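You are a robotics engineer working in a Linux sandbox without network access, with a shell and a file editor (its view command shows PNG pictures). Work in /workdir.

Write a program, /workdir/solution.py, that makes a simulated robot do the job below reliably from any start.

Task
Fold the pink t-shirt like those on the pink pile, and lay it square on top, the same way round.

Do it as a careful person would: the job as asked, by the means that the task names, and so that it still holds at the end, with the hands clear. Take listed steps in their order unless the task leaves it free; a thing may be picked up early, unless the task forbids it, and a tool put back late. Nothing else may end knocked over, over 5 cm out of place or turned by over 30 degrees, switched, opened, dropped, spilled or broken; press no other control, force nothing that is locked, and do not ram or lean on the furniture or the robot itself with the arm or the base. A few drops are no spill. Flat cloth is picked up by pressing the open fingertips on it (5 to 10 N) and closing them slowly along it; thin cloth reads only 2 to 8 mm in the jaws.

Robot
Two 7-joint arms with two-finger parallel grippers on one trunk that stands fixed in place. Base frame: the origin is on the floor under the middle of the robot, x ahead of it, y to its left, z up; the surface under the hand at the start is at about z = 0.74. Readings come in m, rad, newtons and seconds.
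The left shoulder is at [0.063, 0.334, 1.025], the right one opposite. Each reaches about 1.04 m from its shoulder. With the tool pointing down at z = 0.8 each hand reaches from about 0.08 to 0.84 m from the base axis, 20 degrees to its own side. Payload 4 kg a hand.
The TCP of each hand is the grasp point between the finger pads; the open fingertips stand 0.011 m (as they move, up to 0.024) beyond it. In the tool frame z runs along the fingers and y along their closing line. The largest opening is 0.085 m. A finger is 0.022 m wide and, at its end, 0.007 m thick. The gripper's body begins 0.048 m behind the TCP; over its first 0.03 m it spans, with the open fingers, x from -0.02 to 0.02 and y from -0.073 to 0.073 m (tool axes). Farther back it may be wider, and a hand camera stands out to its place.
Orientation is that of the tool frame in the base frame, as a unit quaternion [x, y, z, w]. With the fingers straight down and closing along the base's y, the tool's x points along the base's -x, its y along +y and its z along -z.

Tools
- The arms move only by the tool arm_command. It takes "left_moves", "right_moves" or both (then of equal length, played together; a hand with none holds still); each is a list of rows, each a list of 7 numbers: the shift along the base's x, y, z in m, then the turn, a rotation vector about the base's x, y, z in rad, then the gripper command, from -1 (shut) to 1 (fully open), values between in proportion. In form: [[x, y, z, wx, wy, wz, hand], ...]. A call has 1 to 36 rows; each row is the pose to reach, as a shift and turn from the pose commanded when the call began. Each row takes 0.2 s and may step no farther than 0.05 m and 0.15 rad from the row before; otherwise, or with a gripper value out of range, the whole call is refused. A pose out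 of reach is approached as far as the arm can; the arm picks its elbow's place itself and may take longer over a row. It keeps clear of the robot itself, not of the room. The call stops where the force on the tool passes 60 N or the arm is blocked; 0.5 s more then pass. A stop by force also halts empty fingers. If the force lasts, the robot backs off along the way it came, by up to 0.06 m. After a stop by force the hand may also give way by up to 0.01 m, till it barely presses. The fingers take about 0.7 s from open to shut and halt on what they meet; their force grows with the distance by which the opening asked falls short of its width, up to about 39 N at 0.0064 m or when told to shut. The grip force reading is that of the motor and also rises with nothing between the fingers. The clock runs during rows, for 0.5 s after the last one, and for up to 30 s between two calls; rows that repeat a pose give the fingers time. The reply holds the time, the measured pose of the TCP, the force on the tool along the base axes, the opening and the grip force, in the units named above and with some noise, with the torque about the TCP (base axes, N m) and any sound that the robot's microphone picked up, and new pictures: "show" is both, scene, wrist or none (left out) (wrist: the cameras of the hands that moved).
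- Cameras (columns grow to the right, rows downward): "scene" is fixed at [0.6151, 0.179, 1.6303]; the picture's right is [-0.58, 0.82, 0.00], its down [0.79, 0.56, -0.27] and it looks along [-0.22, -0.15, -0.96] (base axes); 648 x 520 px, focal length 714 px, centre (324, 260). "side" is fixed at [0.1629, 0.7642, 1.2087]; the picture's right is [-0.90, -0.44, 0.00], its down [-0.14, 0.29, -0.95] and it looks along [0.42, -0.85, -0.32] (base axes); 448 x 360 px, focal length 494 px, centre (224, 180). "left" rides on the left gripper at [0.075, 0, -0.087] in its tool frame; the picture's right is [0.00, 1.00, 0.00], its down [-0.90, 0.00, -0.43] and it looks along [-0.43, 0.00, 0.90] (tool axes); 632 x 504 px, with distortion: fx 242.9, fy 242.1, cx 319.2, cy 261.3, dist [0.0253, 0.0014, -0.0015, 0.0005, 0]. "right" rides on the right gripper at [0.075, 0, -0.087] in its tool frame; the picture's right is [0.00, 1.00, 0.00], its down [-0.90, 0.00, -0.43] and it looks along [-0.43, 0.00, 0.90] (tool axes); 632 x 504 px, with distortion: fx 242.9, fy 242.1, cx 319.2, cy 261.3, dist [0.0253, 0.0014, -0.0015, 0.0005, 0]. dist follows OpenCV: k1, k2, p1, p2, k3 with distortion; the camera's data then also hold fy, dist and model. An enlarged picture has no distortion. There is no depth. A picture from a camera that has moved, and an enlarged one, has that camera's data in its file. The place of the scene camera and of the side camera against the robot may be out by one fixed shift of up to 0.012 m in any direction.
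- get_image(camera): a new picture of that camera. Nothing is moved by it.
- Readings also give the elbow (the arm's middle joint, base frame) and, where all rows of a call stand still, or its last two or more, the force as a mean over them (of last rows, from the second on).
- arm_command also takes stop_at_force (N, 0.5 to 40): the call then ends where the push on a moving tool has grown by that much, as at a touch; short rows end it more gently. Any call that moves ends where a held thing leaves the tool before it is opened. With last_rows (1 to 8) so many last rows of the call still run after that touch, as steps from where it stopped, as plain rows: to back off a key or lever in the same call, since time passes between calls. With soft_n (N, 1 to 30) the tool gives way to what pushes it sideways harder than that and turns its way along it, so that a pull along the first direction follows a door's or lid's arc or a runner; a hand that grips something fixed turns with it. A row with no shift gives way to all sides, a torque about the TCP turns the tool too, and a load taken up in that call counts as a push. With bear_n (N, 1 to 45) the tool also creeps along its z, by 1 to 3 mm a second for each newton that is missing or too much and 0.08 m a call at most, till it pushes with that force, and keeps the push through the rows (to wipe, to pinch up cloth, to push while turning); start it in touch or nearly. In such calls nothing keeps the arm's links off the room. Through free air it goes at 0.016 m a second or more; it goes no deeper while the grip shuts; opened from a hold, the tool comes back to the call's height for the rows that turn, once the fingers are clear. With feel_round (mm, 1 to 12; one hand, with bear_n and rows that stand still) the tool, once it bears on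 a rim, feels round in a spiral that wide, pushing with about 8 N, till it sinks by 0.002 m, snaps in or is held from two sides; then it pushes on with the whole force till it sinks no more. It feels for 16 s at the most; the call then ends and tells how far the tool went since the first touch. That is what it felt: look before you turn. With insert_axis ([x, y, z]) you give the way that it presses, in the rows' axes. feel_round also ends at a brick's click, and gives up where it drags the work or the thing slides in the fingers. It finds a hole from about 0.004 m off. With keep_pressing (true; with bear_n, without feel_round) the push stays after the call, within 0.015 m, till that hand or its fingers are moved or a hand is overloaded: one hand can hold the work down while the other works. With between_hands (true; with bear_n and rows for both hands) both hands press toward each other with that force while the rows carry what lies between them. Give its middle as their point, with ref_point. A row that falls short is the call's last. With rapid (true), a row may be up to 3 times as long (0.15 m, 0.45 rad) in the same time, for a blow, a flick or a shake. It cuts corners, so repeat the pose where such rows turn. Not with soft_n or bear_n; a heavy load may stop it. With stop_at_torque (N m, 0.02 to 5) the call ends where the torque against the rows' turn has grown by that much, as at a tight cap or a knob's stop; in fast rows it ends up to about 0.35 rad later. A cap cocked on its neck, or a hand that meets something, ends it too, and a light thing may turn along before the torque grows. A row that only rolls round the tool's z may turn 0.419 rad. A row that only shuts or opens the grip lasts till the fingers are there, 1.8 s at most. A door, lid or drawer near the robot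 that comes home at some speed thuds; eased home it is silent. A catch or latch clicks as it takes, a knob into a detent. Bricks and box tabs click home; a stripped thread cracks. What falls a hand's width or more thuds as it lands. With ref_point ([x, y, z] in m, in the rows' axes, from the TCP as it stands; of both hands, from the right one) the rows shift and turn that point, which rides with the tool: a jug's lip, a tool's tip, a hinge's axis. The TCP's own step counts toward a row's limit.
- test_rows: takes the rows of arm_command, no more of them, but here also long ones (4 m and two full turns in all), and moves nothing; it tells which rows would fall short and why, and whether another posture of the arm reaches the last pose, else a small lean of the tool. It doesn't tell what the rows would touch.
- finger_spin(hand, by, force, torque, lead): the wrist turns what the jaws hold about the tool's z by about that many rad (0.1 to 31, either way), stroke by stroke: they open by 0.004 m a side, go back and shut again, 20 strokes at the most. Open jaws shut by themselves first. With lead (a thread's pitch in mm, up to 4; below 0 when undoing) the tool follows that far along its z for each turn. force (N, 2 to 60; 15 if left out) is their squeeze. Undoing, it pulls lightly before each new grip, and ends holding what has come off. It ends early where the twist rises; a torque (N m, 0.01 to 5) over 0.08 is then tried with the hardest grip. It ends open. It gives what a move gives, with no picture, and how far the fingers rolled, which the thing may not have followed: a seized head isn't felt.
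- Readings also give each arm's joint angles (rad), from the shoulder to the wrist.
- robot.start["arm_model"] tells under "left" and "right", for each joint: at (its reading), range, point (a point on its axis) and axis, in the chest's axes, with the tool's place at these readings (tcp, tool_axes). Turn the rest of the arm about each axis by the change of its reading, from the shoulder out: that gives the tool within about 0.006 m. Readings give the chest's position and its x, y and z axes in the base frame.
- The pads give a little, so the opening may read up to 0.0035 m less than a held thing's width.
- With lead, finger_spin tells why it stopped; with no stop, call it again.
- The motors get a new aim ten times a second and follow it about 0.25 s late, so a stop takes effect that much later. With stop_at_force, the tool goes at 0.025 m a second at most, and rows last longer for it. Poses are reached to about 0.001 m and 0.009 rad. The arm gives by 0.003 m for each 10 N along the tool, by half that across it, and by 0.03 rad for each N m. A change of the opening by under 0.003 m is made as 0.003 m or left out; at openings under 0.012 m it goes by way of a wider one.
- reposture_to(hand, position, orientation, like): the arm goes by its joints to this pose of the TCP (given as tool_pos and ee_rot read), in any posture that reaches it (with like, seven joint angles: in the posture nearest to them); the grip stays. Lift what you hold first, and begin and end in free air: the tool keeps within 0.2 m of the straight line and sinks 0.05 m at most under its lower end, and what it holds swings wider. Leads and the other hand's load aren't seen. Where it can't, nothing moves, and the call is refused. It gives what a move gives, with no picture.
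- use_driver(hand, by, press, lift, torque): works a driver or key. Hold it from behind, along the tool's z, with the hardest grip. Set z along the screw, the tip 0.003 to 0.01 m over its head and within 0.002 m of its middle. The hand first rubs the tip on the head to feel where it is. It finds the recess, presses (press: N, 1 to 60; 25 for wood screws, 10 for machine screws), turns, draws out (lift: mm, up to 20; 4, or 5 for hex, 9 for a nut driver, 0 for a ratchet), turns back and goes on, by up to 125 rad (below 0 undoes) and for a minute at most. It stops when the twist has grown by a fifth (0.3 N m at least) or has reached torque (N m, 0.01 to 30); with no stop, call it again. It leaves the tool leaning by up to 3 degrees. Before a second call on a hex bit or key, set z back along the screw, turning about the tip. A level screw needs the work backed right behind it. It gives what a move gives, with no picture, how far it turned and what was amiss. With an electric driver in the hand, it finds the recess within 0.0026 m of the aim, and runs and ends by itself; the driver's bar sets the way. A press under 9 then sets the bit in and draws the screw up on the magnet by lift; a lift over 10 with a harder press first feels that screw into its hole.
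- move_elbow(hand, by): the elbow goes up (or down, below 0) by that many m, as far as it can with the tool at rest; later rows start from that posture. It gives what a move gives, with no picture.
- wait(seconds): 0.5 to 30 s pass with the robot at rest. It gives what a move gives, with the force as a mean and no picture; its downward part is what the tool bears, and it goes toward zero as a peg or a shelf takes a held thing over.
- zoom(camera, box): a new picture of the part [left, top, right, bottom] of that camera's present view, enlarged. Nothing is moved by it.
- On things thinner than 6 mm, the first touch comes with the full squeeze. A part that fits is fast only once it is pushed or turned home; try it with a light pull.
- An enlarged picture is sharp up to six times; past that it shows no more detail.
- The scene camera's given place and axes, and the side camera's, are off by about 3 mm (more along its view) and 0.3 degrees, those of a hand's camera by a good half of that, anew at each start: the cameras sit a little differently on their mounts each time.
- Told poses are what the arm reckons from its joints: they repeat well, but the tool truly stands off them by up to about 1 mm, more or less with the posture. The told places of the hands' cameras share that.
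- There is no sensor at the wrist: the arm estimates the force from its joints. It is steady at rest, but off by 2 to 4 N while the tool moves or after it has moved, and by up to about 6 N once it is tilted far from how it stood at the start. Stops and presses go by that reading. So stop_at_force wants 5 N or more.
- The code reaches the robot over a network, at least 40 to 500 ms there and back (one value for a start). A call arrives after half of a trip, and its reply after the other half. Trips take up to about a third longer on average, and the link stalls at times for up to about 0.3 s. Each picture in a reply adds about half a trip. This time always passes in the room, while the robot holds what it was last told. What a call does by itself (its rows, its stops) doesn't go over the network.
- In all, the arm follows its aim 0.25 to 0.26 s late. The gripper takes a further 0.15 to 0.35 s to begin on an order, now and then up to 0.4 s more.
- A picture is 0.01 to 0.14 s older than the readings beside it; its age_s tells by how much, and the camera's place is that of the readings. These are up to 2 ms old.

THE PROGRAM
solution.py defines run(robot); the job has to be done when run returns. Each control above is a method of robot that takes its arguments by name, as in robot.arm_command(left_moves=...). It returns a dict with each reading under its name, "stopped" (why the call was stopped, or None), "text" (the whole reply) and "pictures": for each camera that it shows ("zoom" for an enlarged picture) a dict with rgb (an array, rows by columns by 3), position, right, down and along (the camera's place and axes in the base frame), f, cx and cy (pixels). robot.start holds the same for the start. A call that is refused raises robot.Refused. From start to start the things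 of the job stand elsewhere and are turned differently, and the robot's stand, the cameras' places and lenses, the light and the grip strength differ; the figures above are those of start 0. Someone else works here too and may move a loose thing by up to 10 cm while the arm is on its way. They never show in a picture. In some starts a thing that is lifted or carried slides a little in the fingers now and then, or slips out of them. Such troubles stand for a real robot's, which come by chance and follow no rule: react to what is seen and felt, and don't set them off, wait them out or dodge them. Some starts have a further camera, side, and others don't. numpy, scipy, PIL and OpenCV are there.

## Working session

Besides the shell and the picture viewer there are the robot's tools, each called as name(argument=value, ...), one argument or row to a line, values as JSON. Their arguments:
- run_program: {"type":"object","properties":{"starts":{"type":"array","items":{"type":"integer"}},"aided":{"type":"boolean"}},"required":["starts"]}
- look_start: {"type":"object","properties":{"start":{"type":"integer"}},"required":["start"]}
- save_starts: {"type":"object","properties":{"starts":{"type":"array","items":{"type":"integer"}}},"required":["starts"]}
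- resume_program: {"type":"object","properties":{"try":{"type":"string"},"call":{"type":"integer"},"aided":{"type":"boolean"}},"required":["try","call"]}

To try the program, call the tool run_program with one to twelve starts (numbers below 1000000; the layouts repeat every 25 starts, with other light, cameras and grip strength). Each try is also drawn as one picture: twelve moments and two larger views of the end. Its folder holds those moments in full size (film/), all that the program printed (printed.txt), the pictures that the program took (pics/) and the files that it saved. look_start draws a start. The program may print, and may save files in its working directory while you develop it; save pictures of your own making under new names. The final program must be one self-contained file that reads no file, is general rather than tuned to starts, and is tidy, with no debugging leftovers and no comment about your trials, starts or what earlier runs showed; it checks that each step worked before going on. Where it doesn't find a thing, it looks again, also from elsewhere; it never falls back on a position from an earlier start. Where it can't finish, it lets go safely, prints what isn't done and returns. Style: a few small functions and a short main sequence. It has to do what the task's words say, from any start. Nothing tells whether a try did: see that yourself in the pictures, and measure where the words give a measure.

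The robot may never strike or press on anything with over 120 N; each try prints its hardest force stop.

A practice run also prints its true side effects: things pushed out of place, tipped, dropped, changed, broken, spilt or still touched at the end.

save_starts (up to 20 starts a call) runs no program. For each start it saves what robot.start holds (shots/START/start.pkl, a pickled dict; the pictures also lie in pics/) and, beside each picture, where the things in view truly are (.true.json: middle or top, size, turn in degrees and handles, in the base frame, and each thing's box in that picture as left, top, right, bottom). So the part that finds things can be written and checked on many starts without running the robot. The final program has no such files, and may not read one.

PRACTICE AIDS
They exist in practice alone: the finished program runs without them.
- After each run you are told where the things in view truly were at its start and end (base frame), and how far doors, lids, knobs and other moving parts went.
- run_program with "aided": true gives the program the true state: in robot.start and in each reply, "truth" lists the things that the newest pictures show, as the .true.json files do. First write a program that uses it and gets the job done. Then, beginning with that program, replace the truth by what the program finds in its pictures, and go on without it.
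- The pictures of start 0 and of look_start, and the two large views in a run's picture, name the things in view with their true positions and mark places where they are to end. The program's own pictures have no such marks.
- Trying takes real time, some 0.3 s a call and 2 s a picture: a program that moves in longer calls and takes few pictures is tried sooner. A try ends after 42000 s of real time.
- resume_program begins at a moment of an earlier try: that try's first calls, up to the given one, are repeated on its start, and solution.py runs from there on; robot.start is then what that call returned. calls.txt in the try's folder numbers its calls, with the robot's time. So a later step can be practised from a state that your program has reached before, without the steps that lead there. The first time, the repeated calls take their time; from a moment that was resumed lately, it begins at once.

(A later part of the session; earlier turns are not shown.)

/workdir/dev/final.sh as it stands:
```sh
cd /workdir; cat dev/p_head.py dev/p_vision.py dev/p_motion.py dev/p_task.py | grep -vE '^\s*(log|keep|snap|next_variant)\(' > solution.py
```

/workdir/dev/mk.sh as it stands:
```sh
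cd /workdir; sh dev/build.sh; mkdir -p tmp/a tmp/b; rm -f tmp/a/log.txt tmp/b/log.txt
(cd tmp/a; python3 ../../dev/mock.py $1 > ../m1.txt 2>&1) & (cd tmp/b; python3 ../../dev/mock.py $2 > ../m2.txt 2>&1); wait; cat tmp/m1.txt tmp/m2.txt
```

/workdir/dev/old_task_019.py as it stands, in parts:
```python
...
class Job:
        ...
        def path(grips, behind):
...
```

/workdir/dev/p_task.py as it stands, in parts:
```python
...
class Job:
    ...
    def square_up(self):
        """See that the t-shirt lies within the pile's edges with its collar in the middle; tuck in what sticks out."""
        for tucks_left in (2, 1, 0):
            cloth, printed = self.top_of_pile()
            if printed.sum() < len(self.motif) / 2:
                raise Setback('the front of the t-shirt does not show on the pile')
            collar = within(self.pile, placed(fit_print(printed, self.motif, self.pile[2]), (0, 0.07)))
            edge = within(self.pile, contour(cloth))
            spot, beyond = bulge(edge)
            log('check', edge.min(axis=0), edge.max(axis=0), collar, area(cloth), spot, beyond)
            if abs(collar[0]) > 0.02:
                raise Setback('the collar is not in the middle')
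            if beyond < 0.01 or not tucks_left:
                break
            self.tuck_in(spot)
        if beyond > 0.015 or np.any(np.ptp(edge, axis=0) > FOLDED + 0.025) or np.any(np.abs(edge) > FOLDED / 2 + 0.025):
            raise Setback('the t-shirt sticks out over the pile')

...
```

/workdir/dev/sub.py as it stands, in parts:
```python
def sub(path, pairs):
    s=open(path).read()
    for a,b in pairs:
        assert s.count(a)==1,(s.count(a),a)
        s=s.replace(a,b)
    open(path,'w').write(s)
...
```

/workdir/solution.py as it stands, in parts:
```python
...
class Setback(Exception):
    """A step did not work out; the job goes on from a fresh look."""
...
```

```bash
cd /workdir && sed -n 275,356p dev/p_task.py; cat dev/p_head.py
```

```text
        turn = np.subtract(*(wrap(angle(at['left'] - at['right']) - np.pi / 2) for at in (ends, points)))
        log('shoulder hang', spots[0], 'turn', turn)
        grips = choose({h: pinch_options(h, points[h], angle(out), then=turn) for h, out in zip(hands, outward)})
        self.arms.pinch(grips, -heading(frame[2]))
        self.hang_and_lay(ends, flat[2], turn, hanging, drag=0.05, clear=0.085)
        self.look(placed(flat, (0, PULL - LENGTH / 2)))
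        return flat

    def pull_hem(self, flat):
        """Drag the t-shirt by its hem into its frame, which unrolls what is tucked under at the collar."""
        arms, along, outward = self.arms, heading(flat[2]), [direction(flat, (side, -1)) for side in (1, -1)]
        points = np.array([farthest(self.shirt, corner, out, 0.14) - 0.024 * out
                           for corner, out in zip(placed(flat, HEM + (0, PULL)), outward)])
        log('hem', within(flat, points))
        if np.linalg.norm(points[0] - points[1]) < 0.24:
            return
        pull = max(0.04, (points.mean(axis=0) - placed(flat, (0, 0.025 - LENGTH))) @ along)
        points = dict(zip(share(*points), points))
        arms.pinch(choose({h: pinch_options(h, point, flat[2]) for h, point in points.items()}), along)
        arms.carry(*(arms.holding({h: [*(point - by * along), TABLE + z] for h, point in points.items()})
                     for by, z in ((0.02, 0.02), (pull - 0.015, 0.02), (pull, 0.012))), speed=0.12)
        arms.release()
        self.look(placed(flat, (0, -LENGTH / 2)))

    def spread(self):
        """Hang and lay the t-shirt, each time by the best ends that show, till it lies flat on its front.

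        Shaken out from its left sleeve, it comes to lie on its front with the shoulders showing. A sleeve that is
        folded away drops out when the t-shirt hangs by the other.
        """
        hangs_left = 0
        for count in range(10):
            frame, error = fit_outline(self.shirt, SHOULDERS)
            whole, front = fit_outline(self.shirt, OUTLINE, 0.02, frame)[0], shows_front(self.view, frame)
            cover = area(self.shirt) / area(polygon(placed(whole, OUTLINE)))
            flat = error < 0.0075 and cover > 0.95 and matches(self.shirt, whole, HEM) > 0.6 and abs(whole[2]) < 0.8
            heaped = error > (0.009 if cover > 0.9 else 0.0075) or cover < 0.45
            folded_away = lookup(depth_in(self.shirt), placed(frame, SLEEVES)) < -0.018
            log('state', frame, error, area(self.shirt), matches(self.shirt, whole, HEM), front, folded_away * 1)
            if flat and count and not front:
                return whole
            if heaped or front or folded_away.any() or not hangs_left:
                sleeve = placed(frame, (0.4 if front or folded_away[0] else -0.4, -0.17))
                self.shake_out(self.next_end if heaped else sleeve)
                hangs_left = 2
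            else:
                self.next_end, hangs_left = None, hangs_left - 1
                self.pull_hem(self.hang_by_shoulders(frame))
        raise Setback('the t-shirt would not lie flat')

    # Folding

    def fold(self, points, creases, way, **shape):
        """Take two points of an edge over their creases, which are square to the fold's direction."""
        plans = []
        for hands in EITHER_WAY:
            grips, cost = cheapest({h: pinch_options(h, point, angle(way), askew=3) for h, point in zip(hands, points)})
            over = dict(zip(hands, creases))
            plans.append((cost + folding_arc(grips, over, way, sweep=PINCH / 2, **shape)[1], grips, over))
        _, grips, over = least(plans)
        self.arms.pinch(grips, way, sweep=True)
        self.arms.carry(*folding_arc(self.arms.pose, over, way, **shape)[0], speed=0.15)
        self.arms.release()

    def fold_side(self, frame, side):
        """Fold a side with its sleeve on to the back, by the cuff and the hem's corner."""
        out, along = direction(frame, (side, 0)), heading(frame[2])
        cuff = farthest(self.shirt, placed(frame, (side * 0.25, -0.16)), out, 0.13)
        sleeve = edge_near(self.shirt, cuff - 0.025 * along, out)
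        hem = edge_near(self.shirt, placed(frame, (side * 0.125, -LENGTH)), -along)
        corner, flank = (edge_near(self.shirt, hem + 0.04 * out + up * along, out) for up in (0.025, 0.07))
        log('side', side, within(frame, [cuff, sleeve, hem, corner, flank]))
        creases = placed(frame, (side * CREASE[side][0], 0)), flank - (HEM[0, 0] - CREASE[side][1]) * out
        self.fold([sleeve - 0.005 * out, corner - 0.003 * out], creases, -out, arc=0.11, land=0.018, pitch=0.9)

    def fold_sides(self, frame):
        """Fold both sides in, the second no nearer the collar than is due; returns the t-shirt's new frame."""
        collar = 0
        for folded in ((1,), (1, -1)):
            self.fold_side(np.array([*placed(frame, (min(0, collar), 0)), frame[2]]), folded[-1])
            self.look(placed(frame, (0, -LENGTH / 2)))
            frame, error = fit_outline(self.shirt, folded_outline(folded), 0.02, frame)
"""Shake out the pink t-shirt, fold it like those on the pile and lay it on top."""
import contextlib

import cv2
import numpy as np
from scipy import ndimage, optimize
from scipy.spatial.transform import Rotation

HANDS = ('left', 'right')
EITHER_WAY = (HANDS, HANDS[::-1])
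OTHER = {'left': 'right', 'right': 'left'}
SIDE = {'left': 1.0, 'right': -1.0}
SHOULDER = {h: np.array([0.063, 0.334 * SIDE[h], 1.025]) for h in HANDS}
UPPER_ARM, FOREARM, WRIST_TO_TCP = 0.421, 0.315, 0.31
OPEN, PINCH = 0.085, 0.04
TABLE = 0.74
UP = np.array([0.0, 0.0, 1.0])

# The top view's grid in the base frame.
CELL, ORIGIN, GRID = 0.002, np.array([0.1, -1.1]), (520, 1050)

# Half of the t-shirt's outline: across from its middle, and up from its collar.
PATTERN = np.array([(0, -0.019), (0.03, -0.014), (0.0575, 0), (0.067, -0.01), (0.15, -0.047), (0.21, -0.088),
                    (0.269, -0.136), (0.209, -0.2245), (0.168, -0.205), (0.165, -0.475), (0, -0.475)])
FOLDED = np.array([0.205, 0.232])


class Setback(Exception):
    """A step did not work out; the job goes on from a fresh look."""


def unit(v):
    return np.asarray(v, float) / (np.linalg.norm(v) + 1e-12)


def heading(a):
    return np.array([np.cos(a), np.sin(a)])


def angle(v):
    return np.arctan2(v[1], v[0])


def wrap(a, period=2 * np.pi):
    return (a + period / 2) % period - period / 2


def placed(frame, points):
    """Points given across and along a frame (x, y, heading), in the base frame."""
    along = heading(frame[2])
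    return frame[:2] + np.asarray(points, float) @ np.array([[along[1], -along[0]], along])


def within(frame, points):
    along = heading(frame[2])
    return (np.asarray(points, float) - frame[:2]) @ np.array([[along[1], -along[0]], along]).T


def direction(frame, way):
    return unit(placed(frame, way) - frame[:2])


def turned(vector, by):
    return np.linalg.norm(vector) * heading(angle(vector) + by)


def least(plans):
    """Of plans that begin with their cost, the cheapest."""
    return min(plans, key=lambda plan: plan[0])


def both_halves(half):
    return np.vstack([half[::-1] * [-1, 1], half])


def spaced(corners, step):
    """Points along a chain of straight lines, and the normals to their left."""
    points, normals = [], []
    for a, b in zip(corners[:-1], corners[1:]):
        count = int(round(np.linalg.norm(b - a) / step))
        points += [a + (b - a) * (k + 0.5) / count for k in range(count)]
        normals += [heading(angle(b - a) + np.pi / 2)] * count
    return np.array(points), np.array(normals)


def rectangle(size):
    return np.array([(-1, 1), (1, 1), (1, -1), (-1, -1), (-1, 1)]) * size / 2
```

```bash
cd /workdir && cat dev/p_vision.py
```

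```text
# ---------------------------------------------------------------- seeing

def to_cell(points):
    return (np.asarray(points) - ORIGIN) / CELL


def cells_of(mask):
    return np.argwhere(mask) * CELL + ORIGIN


def lookup(field, points):
    return ndimage.map_coordinates(field, np.moveaxis(to_cell(points), -1, 0), order=1, mode='nearest')


def polygon(corners):
    mask = np.zeros(GRID, np.uint8)
    return cv2.fillPoly(mask, [np.round(to_cell(corners)[:, ::-1] * 8).astype(np.int32)], 1, shift=3) > 0


def footprint(frame, margin=0.0):
    """The cells that a folded t-shirt covers, with a margin around them."""
    return polygon(placed(frame, rectangle(FOLDED + 2 * margin)))


def depth_in(mask):
    """Distance to the mask's edge, positive inside."""
    inside, outside = (cv2.distanceTransform(m.astype(np.uint8), cv2.DIST_L2, 5) for m in (mask, ~mask))
    return np.where(mask, inside - 0.5, 0.5 - outside).clip(-500, 500) * CELL


def largest(mask):
    labels, count = ndimage.label(mask)
    return labels == 1 + np.argmax(np.bincount(labels.ravel())[1:]) if count else mask


def contour(mask):
    chains, _ = cv2.findContours(mask.astype(np.uint8), cv2.RETR_EXTERNAL, cv2.CHAIN_APPROX_NONE)
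    return max(chains, key=len)[:, 0, ::-1] * CELL + ORIGIN


def area(mask):
    return mask.sum() * CELL ** 2


def from_above(picture, z):
    """A hand camera's picture laid on the plane at height z, and how well it shows each cell."""
    axes = np.array([picture['right'], picture['down'], picture['along']], np.float32)
    cells = np.moveaxis(np.indices(GRID), 0, -1) * CELL + ORIGIN
    rays = (np.dstack([cells, np.full(GRID, z)]) - picture['position']).astype(np.float32)
    x, y, depth = np.moveaxis(rays @ axes.T, -1, 0)
    x, y = (np.clip(v / np.maximum(depth, 1e-3), -3, 3) for v in (x, y))
    k1, k2, p1, p2, k3 = picture.get('dist', np.zeros(5))
    r2 = x * x + y * y
    radial = 1 + r2 * (k1 + r2 * (k2 + r2 * k3))
    column = picture['cx'] + picture['f'] * (x * radial + 2 * p1 * x * y + p2 * (r2 + 2 * x * x))
    row = picture['cy'] + picture.get('fy', picture['f']) * (y * radial + p1 * (r2 + 2 * y * y) + 2 * p2 * x * y)
    clear_of_fingers = y < 0.13
    seen = (depth > 0.05) & (column > 2) & (column < picture['rgb'].shape[1] - 3) & (row > 2) & clear_of_fingers
    rgb = cv2.remap(picture['rgb'].astype(np.float32), column.astype(np.float32), row.astype(np.float32),
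                    cv2.INTER_LINEAR)
    return cv2.GaussianBlur(rgb, (0, 0), 0.7), seen * np.abs(rays[..., 2]) / np.linalg.norm(rays, axis=2)


def pinkness(rgb):
    return (rgb[..., 0] + rgb[..., 2] - 2 * rgb[..., 1]) / (rgb.sum(axis=-1) + 30)


def hidden_by(pile, eye, z):
    """The cells at height z that the pile (x, y, heading, top) covers for an eye."""
    base = placed(pile, rectangle(FOLDED + 0.04))
    top = eye[:2] + (base - eye[:2]) * (eye[2] - z) / (eye[2] - pile[3])
    return polygon(cv2.convexHull(np.vstack([base, top]).astype(np.float32))[:, 0])


class View:
    """Where pink cloth lies, pieced together from pictures."""

    def __init__(self, pictures, z=TABLE + 0.005, pile=None):
        best, self.pink = np.zeros(GRID), np.zeros(GRID, bool)
        for picture in pictures:
            rgb, quality = from_above(picture, z)
            if pile is not None:
                quality[hidden_by(pile, picture['position'], z)] = 0
            self.pink = np.where(quality > best, pinkness(rgb) > 0.115, self.pink)
            best = np.maximum(best, quality)
        self.seen = best > 0
        self.cloth = ndimage.binary_opening(ndimage.binary_fill_holes(self.pink))
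        self.printed = self.cloth & ~self.pink


def find_table(pictures):
    """The convex patch of table colour around the pink things."""
    found = np.zeros(GRID, bool)
    for picture in pictures:
        rgb, quality = from_above(picture, TABLE)
        away = -depth_in(ndimage.binary_opening((pinkness(rgb) > 0.115) & (quality > 0), iterations=4))
        around = (away > 0.02) & (away < 0.05) & (quality > 0)
        if around.any():
            ratio = rgb / np.median(rgb[around], axis=0)
            smooth = ndimage.gaussian_gradient_magnitude(np.log(rgb.sum(axis=2) + 10), 2) < 0.02
            alike = (ratio.min(axis=2) > 0.6) & (np.ptp(ratio, axis=2) < 0.16) & smooth & (quality > 0)
            labels, _ = ndimage.label(ndimage.binary_opening(alike, iterations=3))
            votes = np.bincount(labels[around], minlength=2)[1:]
            found |= ndimage.binary_dilation(labels == 1 + np.argmax(votes), iterations=3)
    if not found.any():
        raise Setback('the table is not in sight')
    return polygon(cv2.convexHull(cells_of(found).astype(np.float32))[:, 0])


def misfit(depth, points, normals):
    """How far each point of an outline lies from a cloth's edge that faces the same way."""
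    return np.max([np.abs(lookup(depth, points + normals * by) + by) for by in (-0.008, 0.008)], axis=0)


def outline_cost(depth, frames, points, normals, tolerance):
    """For each frame, the mean misfit of an outline that is laid in it."""
    frames = np.atleast_2d(frames)
    turns = np.array([[np.sin(frames[:, 2]), -np.cos(frames[:, 2])], heading(frames[:, 2])])
    spots, faces = (np.einsum('pi,ijf->fpj', v, turns) for v in (points, normals))
    return np.minimum(misfit(depth, spots + frames[:, None, :2], faces), tolerance).mean(axis=1)


def fit_outline(mask, corners, tolerance=0.015, near=None):
    """The frame that lays an outline best on the mask's edge, anywhere or near a given frame, and its mean misfit."""
    depth, (points, normals) = depth_in(mask), spaced(corners, 0.008)
    guesses = [near]
    if near is None:
        edge = np.vstack([chain[::4, 0, ::-1] for chain in cv2.findContours(
            mask.astype(np.uint8), cv2.RETR_EXTERNAL, cv2.CHAIN_APPROX_NONE)[0]]) * CELL + ORIGIN
        facing = angle([-lookup(slope, edge) for slope in np.gradient(ndimage.gaussian_filter(depth, 4))])
        frames = np.array([(*(spot - placed(np.array([0, 0, turn]), point)), turn)
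                           for spot, face in zip(edge, facing) for point, normal in zip(points[::7], normals[::7])
                           for turn in face - angle(normal) + np.pi / 2 + np.array([-0.1, 0.1])])
        guesses = frames[np.argsort(outline_cost(depth, frames, points[::3], normals[::3], tolerance))[:16]]
    steps = np.vstack([np.zeros(3), np.diag([0.008, 0.008, 0.04])])
    best = min((optimize.minimize(lambda frame: outline_cost(depth, frame, points, normals, tolerance)[0], guess,
                                  method='Nelder-Mead', options={'initial_simplex': guess + steps, 'xatol': 3e-4})
                for guess in guesses), key=lambda fit: fit.fun)
    return np.array([*best.x[:2], wrap(best.x[2])]), best.fun


def box_around(mask, way=0.0):
    """The frame and size of the least rectangle around a mask, headed as nearly as can be along a direction."""
    middle, size, turn = cv2.minAreaRect(cells_of(mask).astype(np.float32))
    quarters = np.round(wrap(way - np.radians(turn + 90)) / (np.pi / 2))
    return (np.array([*middle, wrap(np.radians(turn + 90) + quarters * np.pi / 2)]),
            np.array(size[::-1] if quarters % 2 else size) + CELL)


def find_folded(view):
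    """The frame of a folded t-shirt, headed for its collar: the print lies away from that."""
    if area(view.cloth) > 0.03:
        frame, error = fit_outline(view.cloth, rectangle(np.full(2, FOLDED.mean())), 0.02)
        core = (depth_in(view.cloth) > 0.07) & footprint(frame, -0.04)
        mask = view.cloth & (depth_in(core) > -0.078)
        if error < 0.014 and area(view.printed & mask) > 4e-4:
            return box_around(mask, angle(box_around(mask)[0][:2] - cells_of(view.printed & mask).mean(axis=0)))[0]
    raise Setback('the pile is not in sight')


def height_of_print(pictures, frame):
    """The height at which two pictures agree on the print inside a frame."""
    patch = footprint(frame, -0.025)
    low, high = TABLE, TABLE + 0.1
    for _ in range(2):
        heights = np.linspace(low, high, 9)
        scores = [np.corrcoef([pinkness(from_above(p, z)[0][patch]) for p in pictures])[0, 1] for z in heights]
        z = heights[np.argmax(scores)]
        low, high = z - 0.01, z + 0.01
    return z


def end_toward(mask, spot):
    """The point of a heap that is nearest to a spot beyond it, and the heading in which it sticks out."""
    cells = cells_of(mask)
    tip = cells[np.argmin(np.linalg.norm(cells - spot, axis=1))]
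    return tip, angle(tip - cells[np.linalg.norm(cells - tip, axis=1) < 0.04].mean(axis=0))


def sleeve_like(mask):
    """The end of a heap that stands out most between notches, as a sleeve does, and its heading."""
    beyond = -depth_in(depth_in(mask) > min(0.035, 0.8 * depth_in(mask).max())) - 0.035
    notches = (depth_in(depth_in(mask) > -0.04) > 0.042) & ~mask
    labels, count = ndimage.label(mask & (beyond > 0.004))
    found = [(0, *end_toward(mask, SHOULDER['left'][:2]))]
    for part in (labels == label for label in range(1, count + 1)):
        if area(part) > 1e-4:
            cells, out = cells_of(part), beyond[part]
            tip, root = cells[out > out.max() - 0.006].mean(axis=0), cells[out < out.min() + 0.004].mean(axis=0)
            root = root if np.linalg.norm(tip - root) > 0.005 else cells_of(mask).mean(axis=0)
            found.append((area(part) * (area(notches & (depth_in(part) > -0.03)) + 2e-5), tip, angle(tip - root)))
    return max(found, key=lambda end: end[0])[1:]


def farthest(mask, near, way, radius):
    """The point of the mask's edge, within a radius of a place, that lies farthest along a direction."""
    edge = contour(mask)
    edge = edge[np.linalg.norm(edge - near, axis=1) < radius]
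    if not len(edge):
        raise Setback('a corner of the t-shirt is not where it belongs')
    return edge[np.argmax(edge @ way)]


def edge_near(mask, point, way):
    """Where the mask's edge crosses the line through a point, going along a direction."""
    steps = np.arange(-0.05, 0.05, 0.001)
    inside = lookup(mask.astype(float), point + steps[:, None] * way) > 0.5
    if not inside.any():
        raise Setback('an edge of the t-shirt is not where it belongs')
    return point + steps[inside].max() * way


def shows_front(view, frame):
    return area(view.printed & polygon(placed(frame, rectangle(np.array([0.18, 0.18])) + (0, -0.16)))) > 2e-4


def matches(mask, frame, corners):
    """The share of a stretch of the outline that lies on the mask's edge."""
    points, normals = spaced(corners, 0.004)
    return np.mean(misfit(depth_in(mask), placed(frame, points), placed(frame, normals) - frame[:2]) < 0.015)


def fit_print(printed, motif, way):
    """The frame, headed about that way, in which the points of a motif cover a print best."""
    middle, soft = cells_of(printed).mean(axis=0), ndimage.gaussian_filter(printed.astype(float), 1.5)
    frames = [np.array([*placed(np.array([*middle, turn]), -motif.mean(axis=0)), turn])
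              for turn in way + np.arange(-0.6, 0.6, 0.01)]
    return max(frames, key=lambda frame: lookup(soft, placed(frame, motif)).mean())


def bulge(edge):
    """The point of an outline that sticks out farthest from the left or right side, and by how much."""
    beside = np.abs(edge[:, 1]) < 0.1
    sides = [np.median(edge[beside & (edge[:, 0] * side > 0), 0]) for side in (-1, 1)]
    beyond = np.maximum(sides[0] - edge[:, 0], edge[:, 0] - sides[1])
    widest = edge[np.argmax(beyond)]
    return np.median(edge[np.abs(edge[:, 0] - widest[0]) < 0.004], axis=0), beyond.max()
```

```bash
cd /workdir && cat dev/p_motion.py; cat dev/p_debug.py dev/p_var.py; cat dev/sub.py
```

```text
# ---------------------------------------------------------------- moving
# A pose is x, y, z of the shut fingertips, the heading of the hand's camera, the lean of the fingers toward
# x and y, and the opening.

TIP = 0.0245    # from the TCP to the shut fingertips
CHEST = 0.132   # the least x at which a wrist clears the trunk
WRIST, ELBOW = 8, 13    # their places among the balls of an arm's shape
ELBOW_UP = [-0.68, 0.4, 0.0, 1.25, 0.0, 1.5, 0.0]


def leaning(by):
    """The rotation that swings fingers from straight down toward a level direction, by its length."""
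    return Rotation.from_rotvec(np.asarray(by) @ [[0, -1, 0], [1, 0, 0]])


def rotation(pose):
    return leaning(pose[..., 4:6]) * Rotation.from_rotvec(pose[..., 3:4] * UP) * Rotation.from_quat([1, 0, 0, 0])


def poses_of(tip, turns, near_yaw, opening):
    """The poses that have these rotations, with their headings as near as can be to a given one."""
    z = np.atleast_2d(turns.apply(UP))
    lean = (heading(angle(z.T)) * np.arccos(np.clip(-z[:, 2], -1, 1))).T
    yaw = near_yaw + wrap(angle((leaning(-lean) * turns).apply([1, 0, 0]).T) - near_yaw)
    return np.c_[np.tile(tip, (len(z), 1)), yaw, lean, np.full(len(z), opening)]


def tcp(pose):
    return pose[:3] - TIP * rotation(pose).apply(UP)


def shifted(pose, by=(0, 0, 0), opening=None):
    return np.array([*(pose[:3] + by), *pose[3:6], pose[6] if opening is None else opening])


def raised(poses, by):
    return {hand: shifted(pose, by * UP) for hand, pose in poses.items()}


def azimuth(hand, point):
    return angle(np.asarray(point[:2]) - SHOULDER[hand][:2])


def distance(hand, point):
    return np.linalg.norm(np.asarray(point)[..., :2] - SHOULDER[hand][:2], axis=-1)


def arm_shape(hand, poses):
    """For each pose, the reach that is left (below zero if out of reach) and balls that enclose the arm, elbow up."""
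    poses = np.atleast_2d(poses)
    x, y, z = np.moveaxis(rotation(poses).as_matrix(), 2, 0)
    tip, shoulder = poses[:, :3], SHOULDER[hand]
    wrist = tip - (TIP + WRIST_TO_TCP) * z
    span = np.linalg.norm(wrist - shoulder, axis=1)
    rise = np.arcsin((wrist - shoulder)[:, 2] / span) + np.arccos(
        np.clip((UPPER_ARM ** 2 + span ** 2 - FOREARM ** 2) / (2 * UPPER_ARM * span), -1, 1))
    elbow = shoulder + UPPER_ARM * np.c_[(heading(angle((wrist - shoulder).T)) * np.cos(rise)).T, np.sin(rise)]
    bend = np.arccos(np.clip(np.sum((wrist - elbow) * z, axis=1) / FOREARM, -1, 1))
    balls = [(tip - 0.03 * z, 0.02 + poses[:, 6] / 2), (tip - 0.11 * z + 0.075 * x, 0.035),
             (tip - 0.2 * z + 0.05 * x, 0.045)]
    balls += [(tip - 0.09 * z + side * y, 0.035) for side in (-0.035, 0.035)]
    balls += [(tip - back * z, 0.05) for back in (0.15, 0.21, 0.27)]
    balls += [(p, 0.052) for p in (*np.linspace(wrist, elbow, 6), *np.linspace(elbow, shoulder, 6)[1:4])]
    balls += [(np.broadcast_to(shoulder, tip.shape), 0.09)]
    slack = np.min([0.72 - span, span - 0.25, (1.95 - bend) * 0.3, (1.42 - rise) * 0.2, wrist[:, 0] - CHEST], axis=0)
    return slack, np.stack([np.c_[middle, np.broadcast_to(radius, len(poses))] for middle, radius in balls], axis=1)


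def gaps_between(left, right):
    """The clearance of each shape of one arm from each shape of the other."""
    left, right = left[:, None, :, None], right[None, :, None, :]
    return np.min(np.linalg.norm(left[..., :3] - right[..., :3], axis=-1) - left[..., 3] - right[..., 3], axis=(2, 3))


def cheapest(options):
    """Of the (cost, pose) options of each hand, the best that are in reach and keep the arms apart, and their cost."""
    short = {}
    for hand, listed in options.items():
        costs, poses = map(np.array, zip(*listed))
        slack, balls = arm_shape(hand, poses)
        costs = costs + 200 * np.maximum(0, 0.008 - slack)
        best = np.argsort(costs)[:80]
        short[hand] = costs[best], poses[best], balls[best]
    if len(short) == 1:
        return {hand: short[hand][1][0]}, short[hand][0][0]
    left, right = short['left'], short['right']
    total = left[0][:, None] + right[0] + 60 * np.maximum(0, 0.035 - gaps_between(left[2], right[2]))
    i, j = np.unravel_index(np.argmin(total), total.shape)
    return {'left': left[1][i], 'right': right[1][j]}, total[i, j]


def choose(options):
    return cheapest(options)[0]


def pinch_options(hand, point, closing, z=TABLE, opening=PINCH, then=0.0, askew=1.0):
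    """Poses with both fingertips on the surface, leaving the wrist room for a turn; askew or leaning ones cost."""
    options = []
    for turn in np.arange(-1.5, 1.51, 0.15):
        for flip in (0, np.pi, -np.pi):
            roll = wrap(closing + np.pi / 2 + turn - azimuth(hand, point), np.pi) + flip
            yaw, most = azimuth(hand, point) + roll, max(abs(roll), abs(roll + then))
            for lean in np.arange(-0.4, 0.95, 0.1) if most < 2.45 else ():
                back = 0.011 * np.cos(lean) * np.clip(lean / 0.3, -1, 1)
                pose = [*(point + back * heading(yaw)), z + 0.011 * abs(np.sin(lean)), yaw, *(lean * heading(yaw))]
                options.append((askew * abs(turn) + 0.6 * abs(lean) + 0.1 * most, np.array([*pose, opening])))
    return options


def hold_options(hand, point, yaw, lean=(0, 0), opening=0.0):
    """Poses with the fingertips at a point; departing from the lean that is asked for costs."""
    out = heading(azimuth(hand, point))
    yaw = azimuth(hand, point) + np.clip(yaw - azimuth(hand, point), -2.5, 2.5)
    return [(np.hypot(more, aside), np.array([*point, yaw, *(lean + more * out - aside * np.array([0, SIDE[hand]])),
                                              opening]))
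            for more in np.arange(-0.6, 1.7, 0.1) for aside in (-0.6, -0.3, 0, 0.2, 0.4)]


def push_options(hand, point, way, easy):
    """Poses with the open fingertips side by side at a point, to push along a direction; other leans cost."""
    yaw = azimuth(hand, point) + wrap(angle(-way) - azimuth(hand, point))
    options = []
    for lean in np.arange(-0.6, 1, 0.05):
        shut = np.add(point, [*(0.013 * np.sin(lean) * way), 0.011 * abs(np.sin(lean)) - 0.013 * np.cos(lean)])
        options.append((abs(lean - easy), np.array([*shut, yaw, *(lean * way), OPEN])))
    return options


def untwisted(grips, points, turn, along, pitch, toe):
    """Poses that carry two grips on an edge to these points, and their cost.

    For reach, both hands rather pitch farther about the edge than twist the cloth in its plane.
    """
    twists, plans = np.arange(-1.2, 1.21, 0.1), []
    for more in np.arange(-pitch, 1.25 - pitch, 0.1):
        options = {}
        for hand, grip in grips.items():
            sideways = leaning((twists[:, None] + toe * SIDE[hand]) * (along[1], -along[0]))
            turns = leaning((pitch + more) * along) * sideways * Rotation.from_rotvec(turn * UP) * rotation(grip)
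            poses = poses_of(points[hand], turns, grip[3] + turn, 0)
            overwound = np.maximum(0, np.abs(poses[:, 3] - azimuth(hand, points[hand])) - 2.5)
            options[hand] = list(zip(2 * np.abs(twists) + 3 * overwound, poses))
        poses, cost = cheapest(options)
        plans.append((poses, cost + 0.4 * abs(more)))
    return min(plans, key=lambda plan: plan[1])


def shutting(pose, wait, inward, sweep):
    """Rows that wait for the press and shut; in a sweep the hand moves in, so that the inner finger stays put."""
    closing = heading(pose[3] + np.pi / 2)
    shift = np.array([*(closing * (closing @ inward) * pose[6] / 2), 0])
    return [pose] * wait + [shifted(pose, part * shift, 0) for part in ((0.1, 0.5, 1, 1) if sweep else (0,))]


def view_pose(hand, target, height=0.4, yaw=None):
    """A pose from which the hand's camera has the target in the middle of what the fingers leave free."""
    out = heading(azimuth(hand, target))
    yaw = angle(out) if yaw is None else yaw
    return choose({hand: [(abs(lean), np.array([*(target[:2] - out * height * np.tan(lean)), TABLE + height, yaw,
                                                *(lean * out), OPEN])) for lean in np.arange(-0.4, 1, 0.05)]})[hand]


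def rest_pose(hand):
    return np.array([0.42, 0.62 * SIDE[hand], 1.08, 0.6 * SIDE[hand], 0, 0, OPEN])


class Arms:
    """Both arms, moved through poses in the base frame."""

    def __init__(self, robot):
        self.robot, self.reply = robot, robot.start
        self.pose = {hand: self.measured(hand, self.reply[hand + '_grip_width']) for hand in HANDS}

    def measured(self, hand, opening):
        turn = Rotation.from_quat(self.reply[hand + '_ee_rot'])
        tip = self.reply[hand + '_tool_pos'] + TIP * turn.apply(UP)
        wrist_roll = sum(self.reply[hand + '_joint angles'][4::2])
        return poses_of(tip, turn, azimuth(hand, tip) - SIDE[hand] * wrist_roll, opening)[0]

    def holds(self, hand):
        return self.pose[hand][6] == 0 and 0.0008 < self.reply[hand + '_grip_width'] < 0.02

    def holding(self, points, turn=0.0):
        """Poses that hold the cloth at these points, the hands turned by an angle from how they stand."""
        return choose({hand: hold_options(hand, point, self.pose[hand][3] + turn) for hand, point in points.items()})

    def play(self, rows, **options):
        """One call through a pose per row; tells whether it ran to its end."""
        moves = {}
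        for hand, poses in rows.items():
            start, back = tcp(self.pose[hand]), rotation(self.pose[hand]).inv()
            moves[hand + '_moves'] = [np.r_[tcp(p) - start, (rotation(p) * back).as_rotvec(),
                                            np.clip(2 * p[6] / OPEN - 1, -1, 1)].tolist() for p in poses]
        self.reply = self.robot.arm_command(**moves, **options)
        for hand, poses in rows.items():
            reached = self.measured(hand, poses[-1][6])
            astray = np.linalg.norm((reached - poses[-1])[:6] * (1, 1, 1, 0.08, 0.08, 0.08)) > 0.006
            self.pose[hand] = reached if astray or self.reply['stopped'] or 'bear_n' in options else poses[-1]
        return not self.reply['stopped']

    def move(self, *ways, speed=0.22, pause=0, **options):
        """Through way points, each a pose for one hand or both, at about that speed."""
        rapid = speed > 0.23
        last = {hand: self.pose[hand] for way in ways for hand in way}
        rows = {hand: [] for hand in last}
        for way in ways:
            goal = {**last, **way}
            count = max(max(np.linalg.norm((goal[h] - last[h])[:3]) / (0.2 * speed),
                            (abs(goal[h][3] - last[h][3]) + np.linalg.norm((goal[h] - last[h])[4:6]))
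                            / (0.25 if rapid else 0.14), 1) for h in last)
            for hand in last:
                rows[hand] += list(np.linspace(last[hand], goal[hand], int(np.ceil(count)) + 1)[1:])
            last = goal
        for hand in last:
            rows[hand] += [last[hand]] * pause
        if rapid:
            options['rapid'] = True
        for first in range(0, len(rows[hand]), 36):
            part = {hand: poses[first:first + 36] for hand, poses in rows.items()}
            if not self.play(part, **options):
                return False
            if any(self.pose[hand] is not poses[-1] for hand, poses in part.items()):
                break
        return True

    def carry(self, *ways, **options):
        """Move with cloth in the fingers, past a way point that falls short, and check that the cloth stays."""
        holding = [hand for hand in HANDS if self.pose[hand][6] == 0]
        while ways:
            if not self.move(*ways, **options):
                raise Setback('a move with the t-shirt was cut short: ' + self.reply['stopped'])
            if not all(map(self.holds, holding)):
                raise Setback('the t-shirt slipped out of the fingers')
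            away = [sum(np.linalg.norm((self.pose[hand] - way[hand])[:3]) for hand in way) for way in ways]
            ways = ways[1 + np.argmin(away):]

    def clearance(self, ways):
        """The least gap between the arms on their way through way points."""
        last, gaps = self.pose, []
        for way in ways:
            goal = {**last, **way}
            gaps += list(np.diag(gaps_between(*(arm_shape(h, np.linspace(last[h], goal[h], 10))[1] for h in HANDS))))
            last = goal
        return min(gaps)

    def straighten(self, hand):
        """Take an arm whose joints have run to their ends back to its rest, elbow up."""
        self.move({hand: shifted(self.pose[hand], max(0, TABLE + 0.25 - self.pose[hand][2]) * UP)})
        rest = rest_pose(hand)
        with contextlib.suppress(self.robot.Refused):
            self.reply = self.robot.reposture_to(hand=hand, position=tcp(rest).tolist(),
                                                 orientation=rotation(rest).as_quat().tolist(), like=ELBOW_UP)
            self.pose[hand] = self.measured(hand, self.pose[hand][6])

    def lift_elbows(self, hands):
        """Bring back elbows that have swung aside; less of that is allowed while the forearms are near each other."""
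        balls = {hand: arm_shape(hand, self.pose[hand])[1][0, :, :3] for hand in HANDS}
        left, right = (np.linspace(self.reply[hand + '_elbow'], balls[hand][WRIST], 8) for hand in HANDS)
        allowed = 0.06 if np.linalg.norm(left[:, None] - right, axis=2).min() < 0.16 else 0.13
        for hand in hands:
            off = balls[hand][ELBOW] - self.reply[hand + '_elbow']
            if np.linalg.norm(off) > allowed and off[2] > 0.02:
                self.reply = self.robot.move_elbow(hand=hand, by=off[2] + 0.02)

    def short_of(self, poses, by):
        return [hand for hand, pose in poses.items() if np.linalg.norm((self.pose[hand] - pose)[:3]) > by]

    def half_way(self, hand, goal):
        """A pose half way to a goal, and as far ahead as it takes to pass the hand's own shoulder."""
        def slack(middle):
            track = [np.linspace(end, middle, 6)[1:] for end in (self.pose[hand], goal)]
            return min(0.005, arm_shape(hand, np.vstack(track))[0].min())

        return max((shifted((self.pose[hand] + goal) / 2, (ahead, 0, 0)) for ahead in (0, 0.06, 0.12, 0.18)), key=slack)

    def go(self, poses):
        """Take empty hands to poses in free air, one after the other if they would meet."""
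        for hand in poses:
            if abs(self.reply[hand + '_joint angles'][4]) > 1.9:
                self.straighten(hand)
        for attempt in range(3):
            ways = [{hand: self.half_way(hand, pose) for hand, pose in poses.items()}, poses]
            in_turn = [[{h: way[h]} for h in hands if h in poses for way in ways] for hands in EITHER_WAY]
            self.move(*max([ways] + in_turn, key=lambda order: min(0.02, self.clearance(order))), speed=0.5)
            self.lift_elbows(poses)
            astray = self.short_of(poses, 0.02)
            if not astray:
                return
            for hand in astray if attempt == 1 else ():
                self.straighten(hand)
        raise Setback('a hand did not get where it was sent')

    def descend(self, poses):
        """Down to just above poses, and anew if an arm falls short on the way."""
        for _ in range(3):
            if not self.move(raised(poses, 0.03), raised(poses, 0.006)):
                raise Setback('a hand met something on its way down')
            if not self.short_of(poses, 0.02):
                break
            self.lift_elbows(poses)

    def pinch(self, poses, inward, sweep=False, thickness=0.0):
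        """Press the open fingertips on the cloth and close them along it.

        A hand that gets nothing tries again farther in; one that gets less than the thickness, nearer the other hand.
        """
        middle = np.mean([pose[:2] for pose in poses.values()], axis=0)
        self.go(raised(poses, 0.08))
        for force, wait, enough in ((7, 2, thickness), (9, 5, thickness), (10, 12, thickness), (10, 12, 0)):
            self.descend(poses)
            self.play({hand: shutting(self.pose[hand], wait, inward, sweep) for hand in poses}, bear_n=force)
            empty = [hand for hand in poses if not self.holds(hand)]
            poses = {h: pose for h, pose in poses.items() if h in empty or self.reply[h + '_grip_width'] < enough}
            if not poses:
                return
            log('again', *[(h, self.reply[h + '_grip_width']) for h in poses])
            self.move(raised(poses, 0.01), pause=2)
            self.move(raised(poses, 0.03))
            for hand, pose in poses.items():
                step = 0.012 * inward if hand in empty else 0.003 * inward + 0.005 * unit(middle - pose[:2])
                poses[hand] = shifted(pose, (*step, 0))
        raise Setback('the fingers closed on nothing')

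    def release(self, hands=HANDS):
        """Open the fingers and draw them out along their length."""
        opened = {hand: shifted(self.pose[hand], opening=0.035) for hand in hands}
        self.move(opened)
        clear = {hand: shifted(pose, 0.04 * (UP - rotation(pose).apply(UP))) for hand, pose in opened.items()}
        self.move(choose({h: hold_options(h, pose[:3], pose[3], pose[4:6], pose[6]) for h, pose in clear.items()}))

    def picture(self, hand):
        return self.robot.get_image(camera=hand)['pictures'][hand]

    def pictures(self, poses):
        self.go(poses)
        return [self.picture(hand) for hand in poses]


import time as _time
_T0 = _time.time()
def log(*a):
    with open('log.txt', 'a') as f:
        print(*[np.round(x, 3).tolist() if isinstance(x, (np.ndarray, float, np.floating)) else x for x in a], file=f)
class _Spy:
    def __init__(s, r): s.r, s.start, s.Refused, s.n, s.said = r, r.start, r.Refused, 0, set()
    def __getattr__(s, name):
        def call(**kw):
            m = kw.get('left_moves') or kw.get('right_moves')
            R = getattr(s.r, name)(**kw); s.n += 1
            if name == 'reposture_to': log('REPOSTURE', R['text'][:600])
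            if name == 'arm_command':
                rows = len(kw.get('left_moves') or kw.get('right_moves'))
                log(f"#{s.n} t={R['clock']:.1f} real={_time.time()-_T0:.0f} rows={rows}", *[k for k in kw if 'moves' not in k],
                    *[f"| {h[0]}:{R[h+'_tool_pos']} F{R[h+'_force']} w{R[h+'_grip_width']} e{np.round(R[h+'_elbow'],2).tolist()} q {np.round(R[h+'_joint angles'],1).tolist()}" for h in HANDS if h + '_moves' in kw],
                    'STOP ' + R['stopped'][:130] if R['stopped'] else '', *['NOTE ' + l[:200] for l in R['text'].split('\n') if 'reach' in l or 'sound' in l or 'short' in l or 'slip' in l or 'slid' in l])
            else:
                log(f"#{s.n} {name} {kw}")
                for t in R.get('truth') or []:
                    if 't-shirt' in t.get('name', ''):
                        line = [t['own_corners'], t['neck'], t['lies_open'], t['top_z'], t['corners']] if 'own_corners' in t else [t.get('centre'), t.get('yaw')]
                        if str(line) not in s.said:
                            s.said.add(str(line)); log('   truth', *line)
            return R
        return call
def snap(robot):
    for camera in ('side', 'scene'):
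        if camera in robot.start['pictures'] and hasattr(robot.r, 'zoom'): robot.get_image(camera=camera)
_kept = []
def keep(name, picture, z, frame):
    u, v = np.meshgrid(np.arange(-0.17, 0.17, 0.001), np.arange(0.17, -0.17, -0.001))
    P = np.dstack([placed(frame, np.dstack([u, v])), np.full(u.shape, z)]) - picture['position']
    x, y, d = np.moveaxis(P @ np.array([picture['right'], picture['down'], picture['along']]).T, -1, 0); x, y = x / d, y / d
    k = 1 + (x * x + y * y) * picture['dist'][0]
    rgb = cv2.remap(picture['rgb'], (picture['cx'] + picture['f'] * x * k).astype(np.float32), (picture['cy'] + picture['fy'] * y * k).astype(np.float32), cv2.INTER_CUBIC)
    _kept.append(name); cv2.imwrite(f'k{len(_kept):02d}_{name}.jpg', rgb[..., ::-1])
def next_variant():
    global V, _N
    _N += 1
    if _N < REPEAT:
        V = variant(_K, _N); log('variant', _K, V)
        raise Setback('forced redo')
_run = run
def run(robot):
    global V, _K, _N
    _K, _N = IDS.get(tuple(robot.start['left_tool_pos'][:2]), 0), 0
    V = variant(_K, 0); log('variant', _K, V)
    _run(_Spy(robot))
IDS = {(0.5338, 0.0995): 3, (0.435, 0.1491): 108, (0.4836, 0.2478): 106, (0.5295, 0.2715): 23, (0.4306, 0.1614): 8, (0.4823, 0.2499): 5, (0.4729, 0.3679): 17, (0.4355, 0.1487): 202, (0.5061, 0.1993): 26, (0.5335, -0.1028): 21, (0.4651, 0.28): 9, (0.4931, 0.2289): 2, (0.446, 0.311): 210, (0.4671, 0.2776): 11, (0.4922, 0.3687): 25, (0.4987, 0.3811): 13, (0.4836, 0.2482): 6, (0.4521, 0.3018): 14, (0.4659, 0.4202): 19, (0.4603, 0.2898): 119, (0.5924, -0.0171): 221, (0.4918, 0.2308): 223, (0.4249, 0.3397): 220, (0.4133, 0.202): 24, (0.5357, -0.0914): 104, (0.4569, 0.0503): 218, (0.4608, 0.2876): 117, (0.4532, 0.0788): 118, (0.5401, 0.0607): 103, (0.5066, 0.1965): 208, (0.4857, 0.3967): 120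, (0.4319, 0.4541): 7, (0.4891, 0.3925): 0, (0.4943, 0.2262): 209, (0.5037, 0.2056): 116, (0.4379, 0.1388): 22, (0.5074, 0.1931): 222, (0.4941, 0.4456): 20, (0.4804, 0.2543): 10, (0.4985, 0.2161): 206, (0.4988, 0.2161): 123, (0.376, 0.013): 18, (0.4237, 0.1788): 15, (0.4728, 0.2675): 216, (0.4195, 0.3467): 12, (0.4679, 0.459): 107, (0.484, 0.2472): 16, (0.5155, 0.3577): 114, (0.3743, -0.0362): 4, (0.489, 0.2361): 224, (0.5042, 0.2035): 1}
REPEAT = 1
def variant(k, n):
    return {}
def sub(path, pairs):
    s=open(path).read()
    for a,b in pairs:
        assert s.count(a)==1,(s.count(a),a)
        s=s.replace(a,b)
    open(path,'w').write(s)
def between(path,a,b,new):
    s=open(path).read(); i=s.index(a); j=s.index(b,i); open(path,'w').write(s[:i]+new+s[j:])
```

```bash
cd /workdir && cp dev/p_task.py dev/old_task_025.py && python3 - <<'E'
import sys; sys.path.insert(0,'dev')
from sub import sub
sub('dev/p_task.py',[("""                raise Setback('the collar is not in the middle')
""","""                raise Setback('the collar is not in the middle')
            if edge[:, 1].max() - collar[1] > 0.062:
                raise Setback('the hem sticks out beyond the collar')
"""),
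('"""See that the t-shirt lies within the pile\'s edges with its collar in the middle; tuck in what sticks out."""','"""See that the t-shirt lies within the pile\'s edges with its collar in its place; tuck in what sticks out."""')])
E
timeout 560 sh dev/mk.sh "2 22" "3 8" | grep -v q7 | tail -30; sh dev/final.sh; python3 -m py_compile solution.py; grep -nE 'log\(|keep\(|snap|next_variant|truth|open\(' solution.py; awk 'length>120' solution.py | wc -l; wc solution.py; python3 -m pyflakes solution.py
```

```text
== start 2
The t-shirt lies folded on the pile.
   pile err [0.19 0.24] clock 162 stage 8 pics 23 cpu 38
== start 22
The t-shirt lies folded on the pile.
   pile err [0.18 0.2 ] clock 162 stage 8 pics 23 cpu 37
== start 3
The t-shirt lies folded on the pile.
   pile err [0.02 0.15] clock 165 stage 8 pics 23 cpu 41
== start 8
The t-shirt lies folded on the pile.
   pile err [0.22 0.27] clock 170 stage 8 pics 25 cpu 39
189:            smooth = ndimage.gaussian_gradient_magnitude(np.log(rgb.sum(axis=2) + 10), 2) < 0.02
0
 1266  7890 64209 solution.py
python3.13: No module named pyflakes
```

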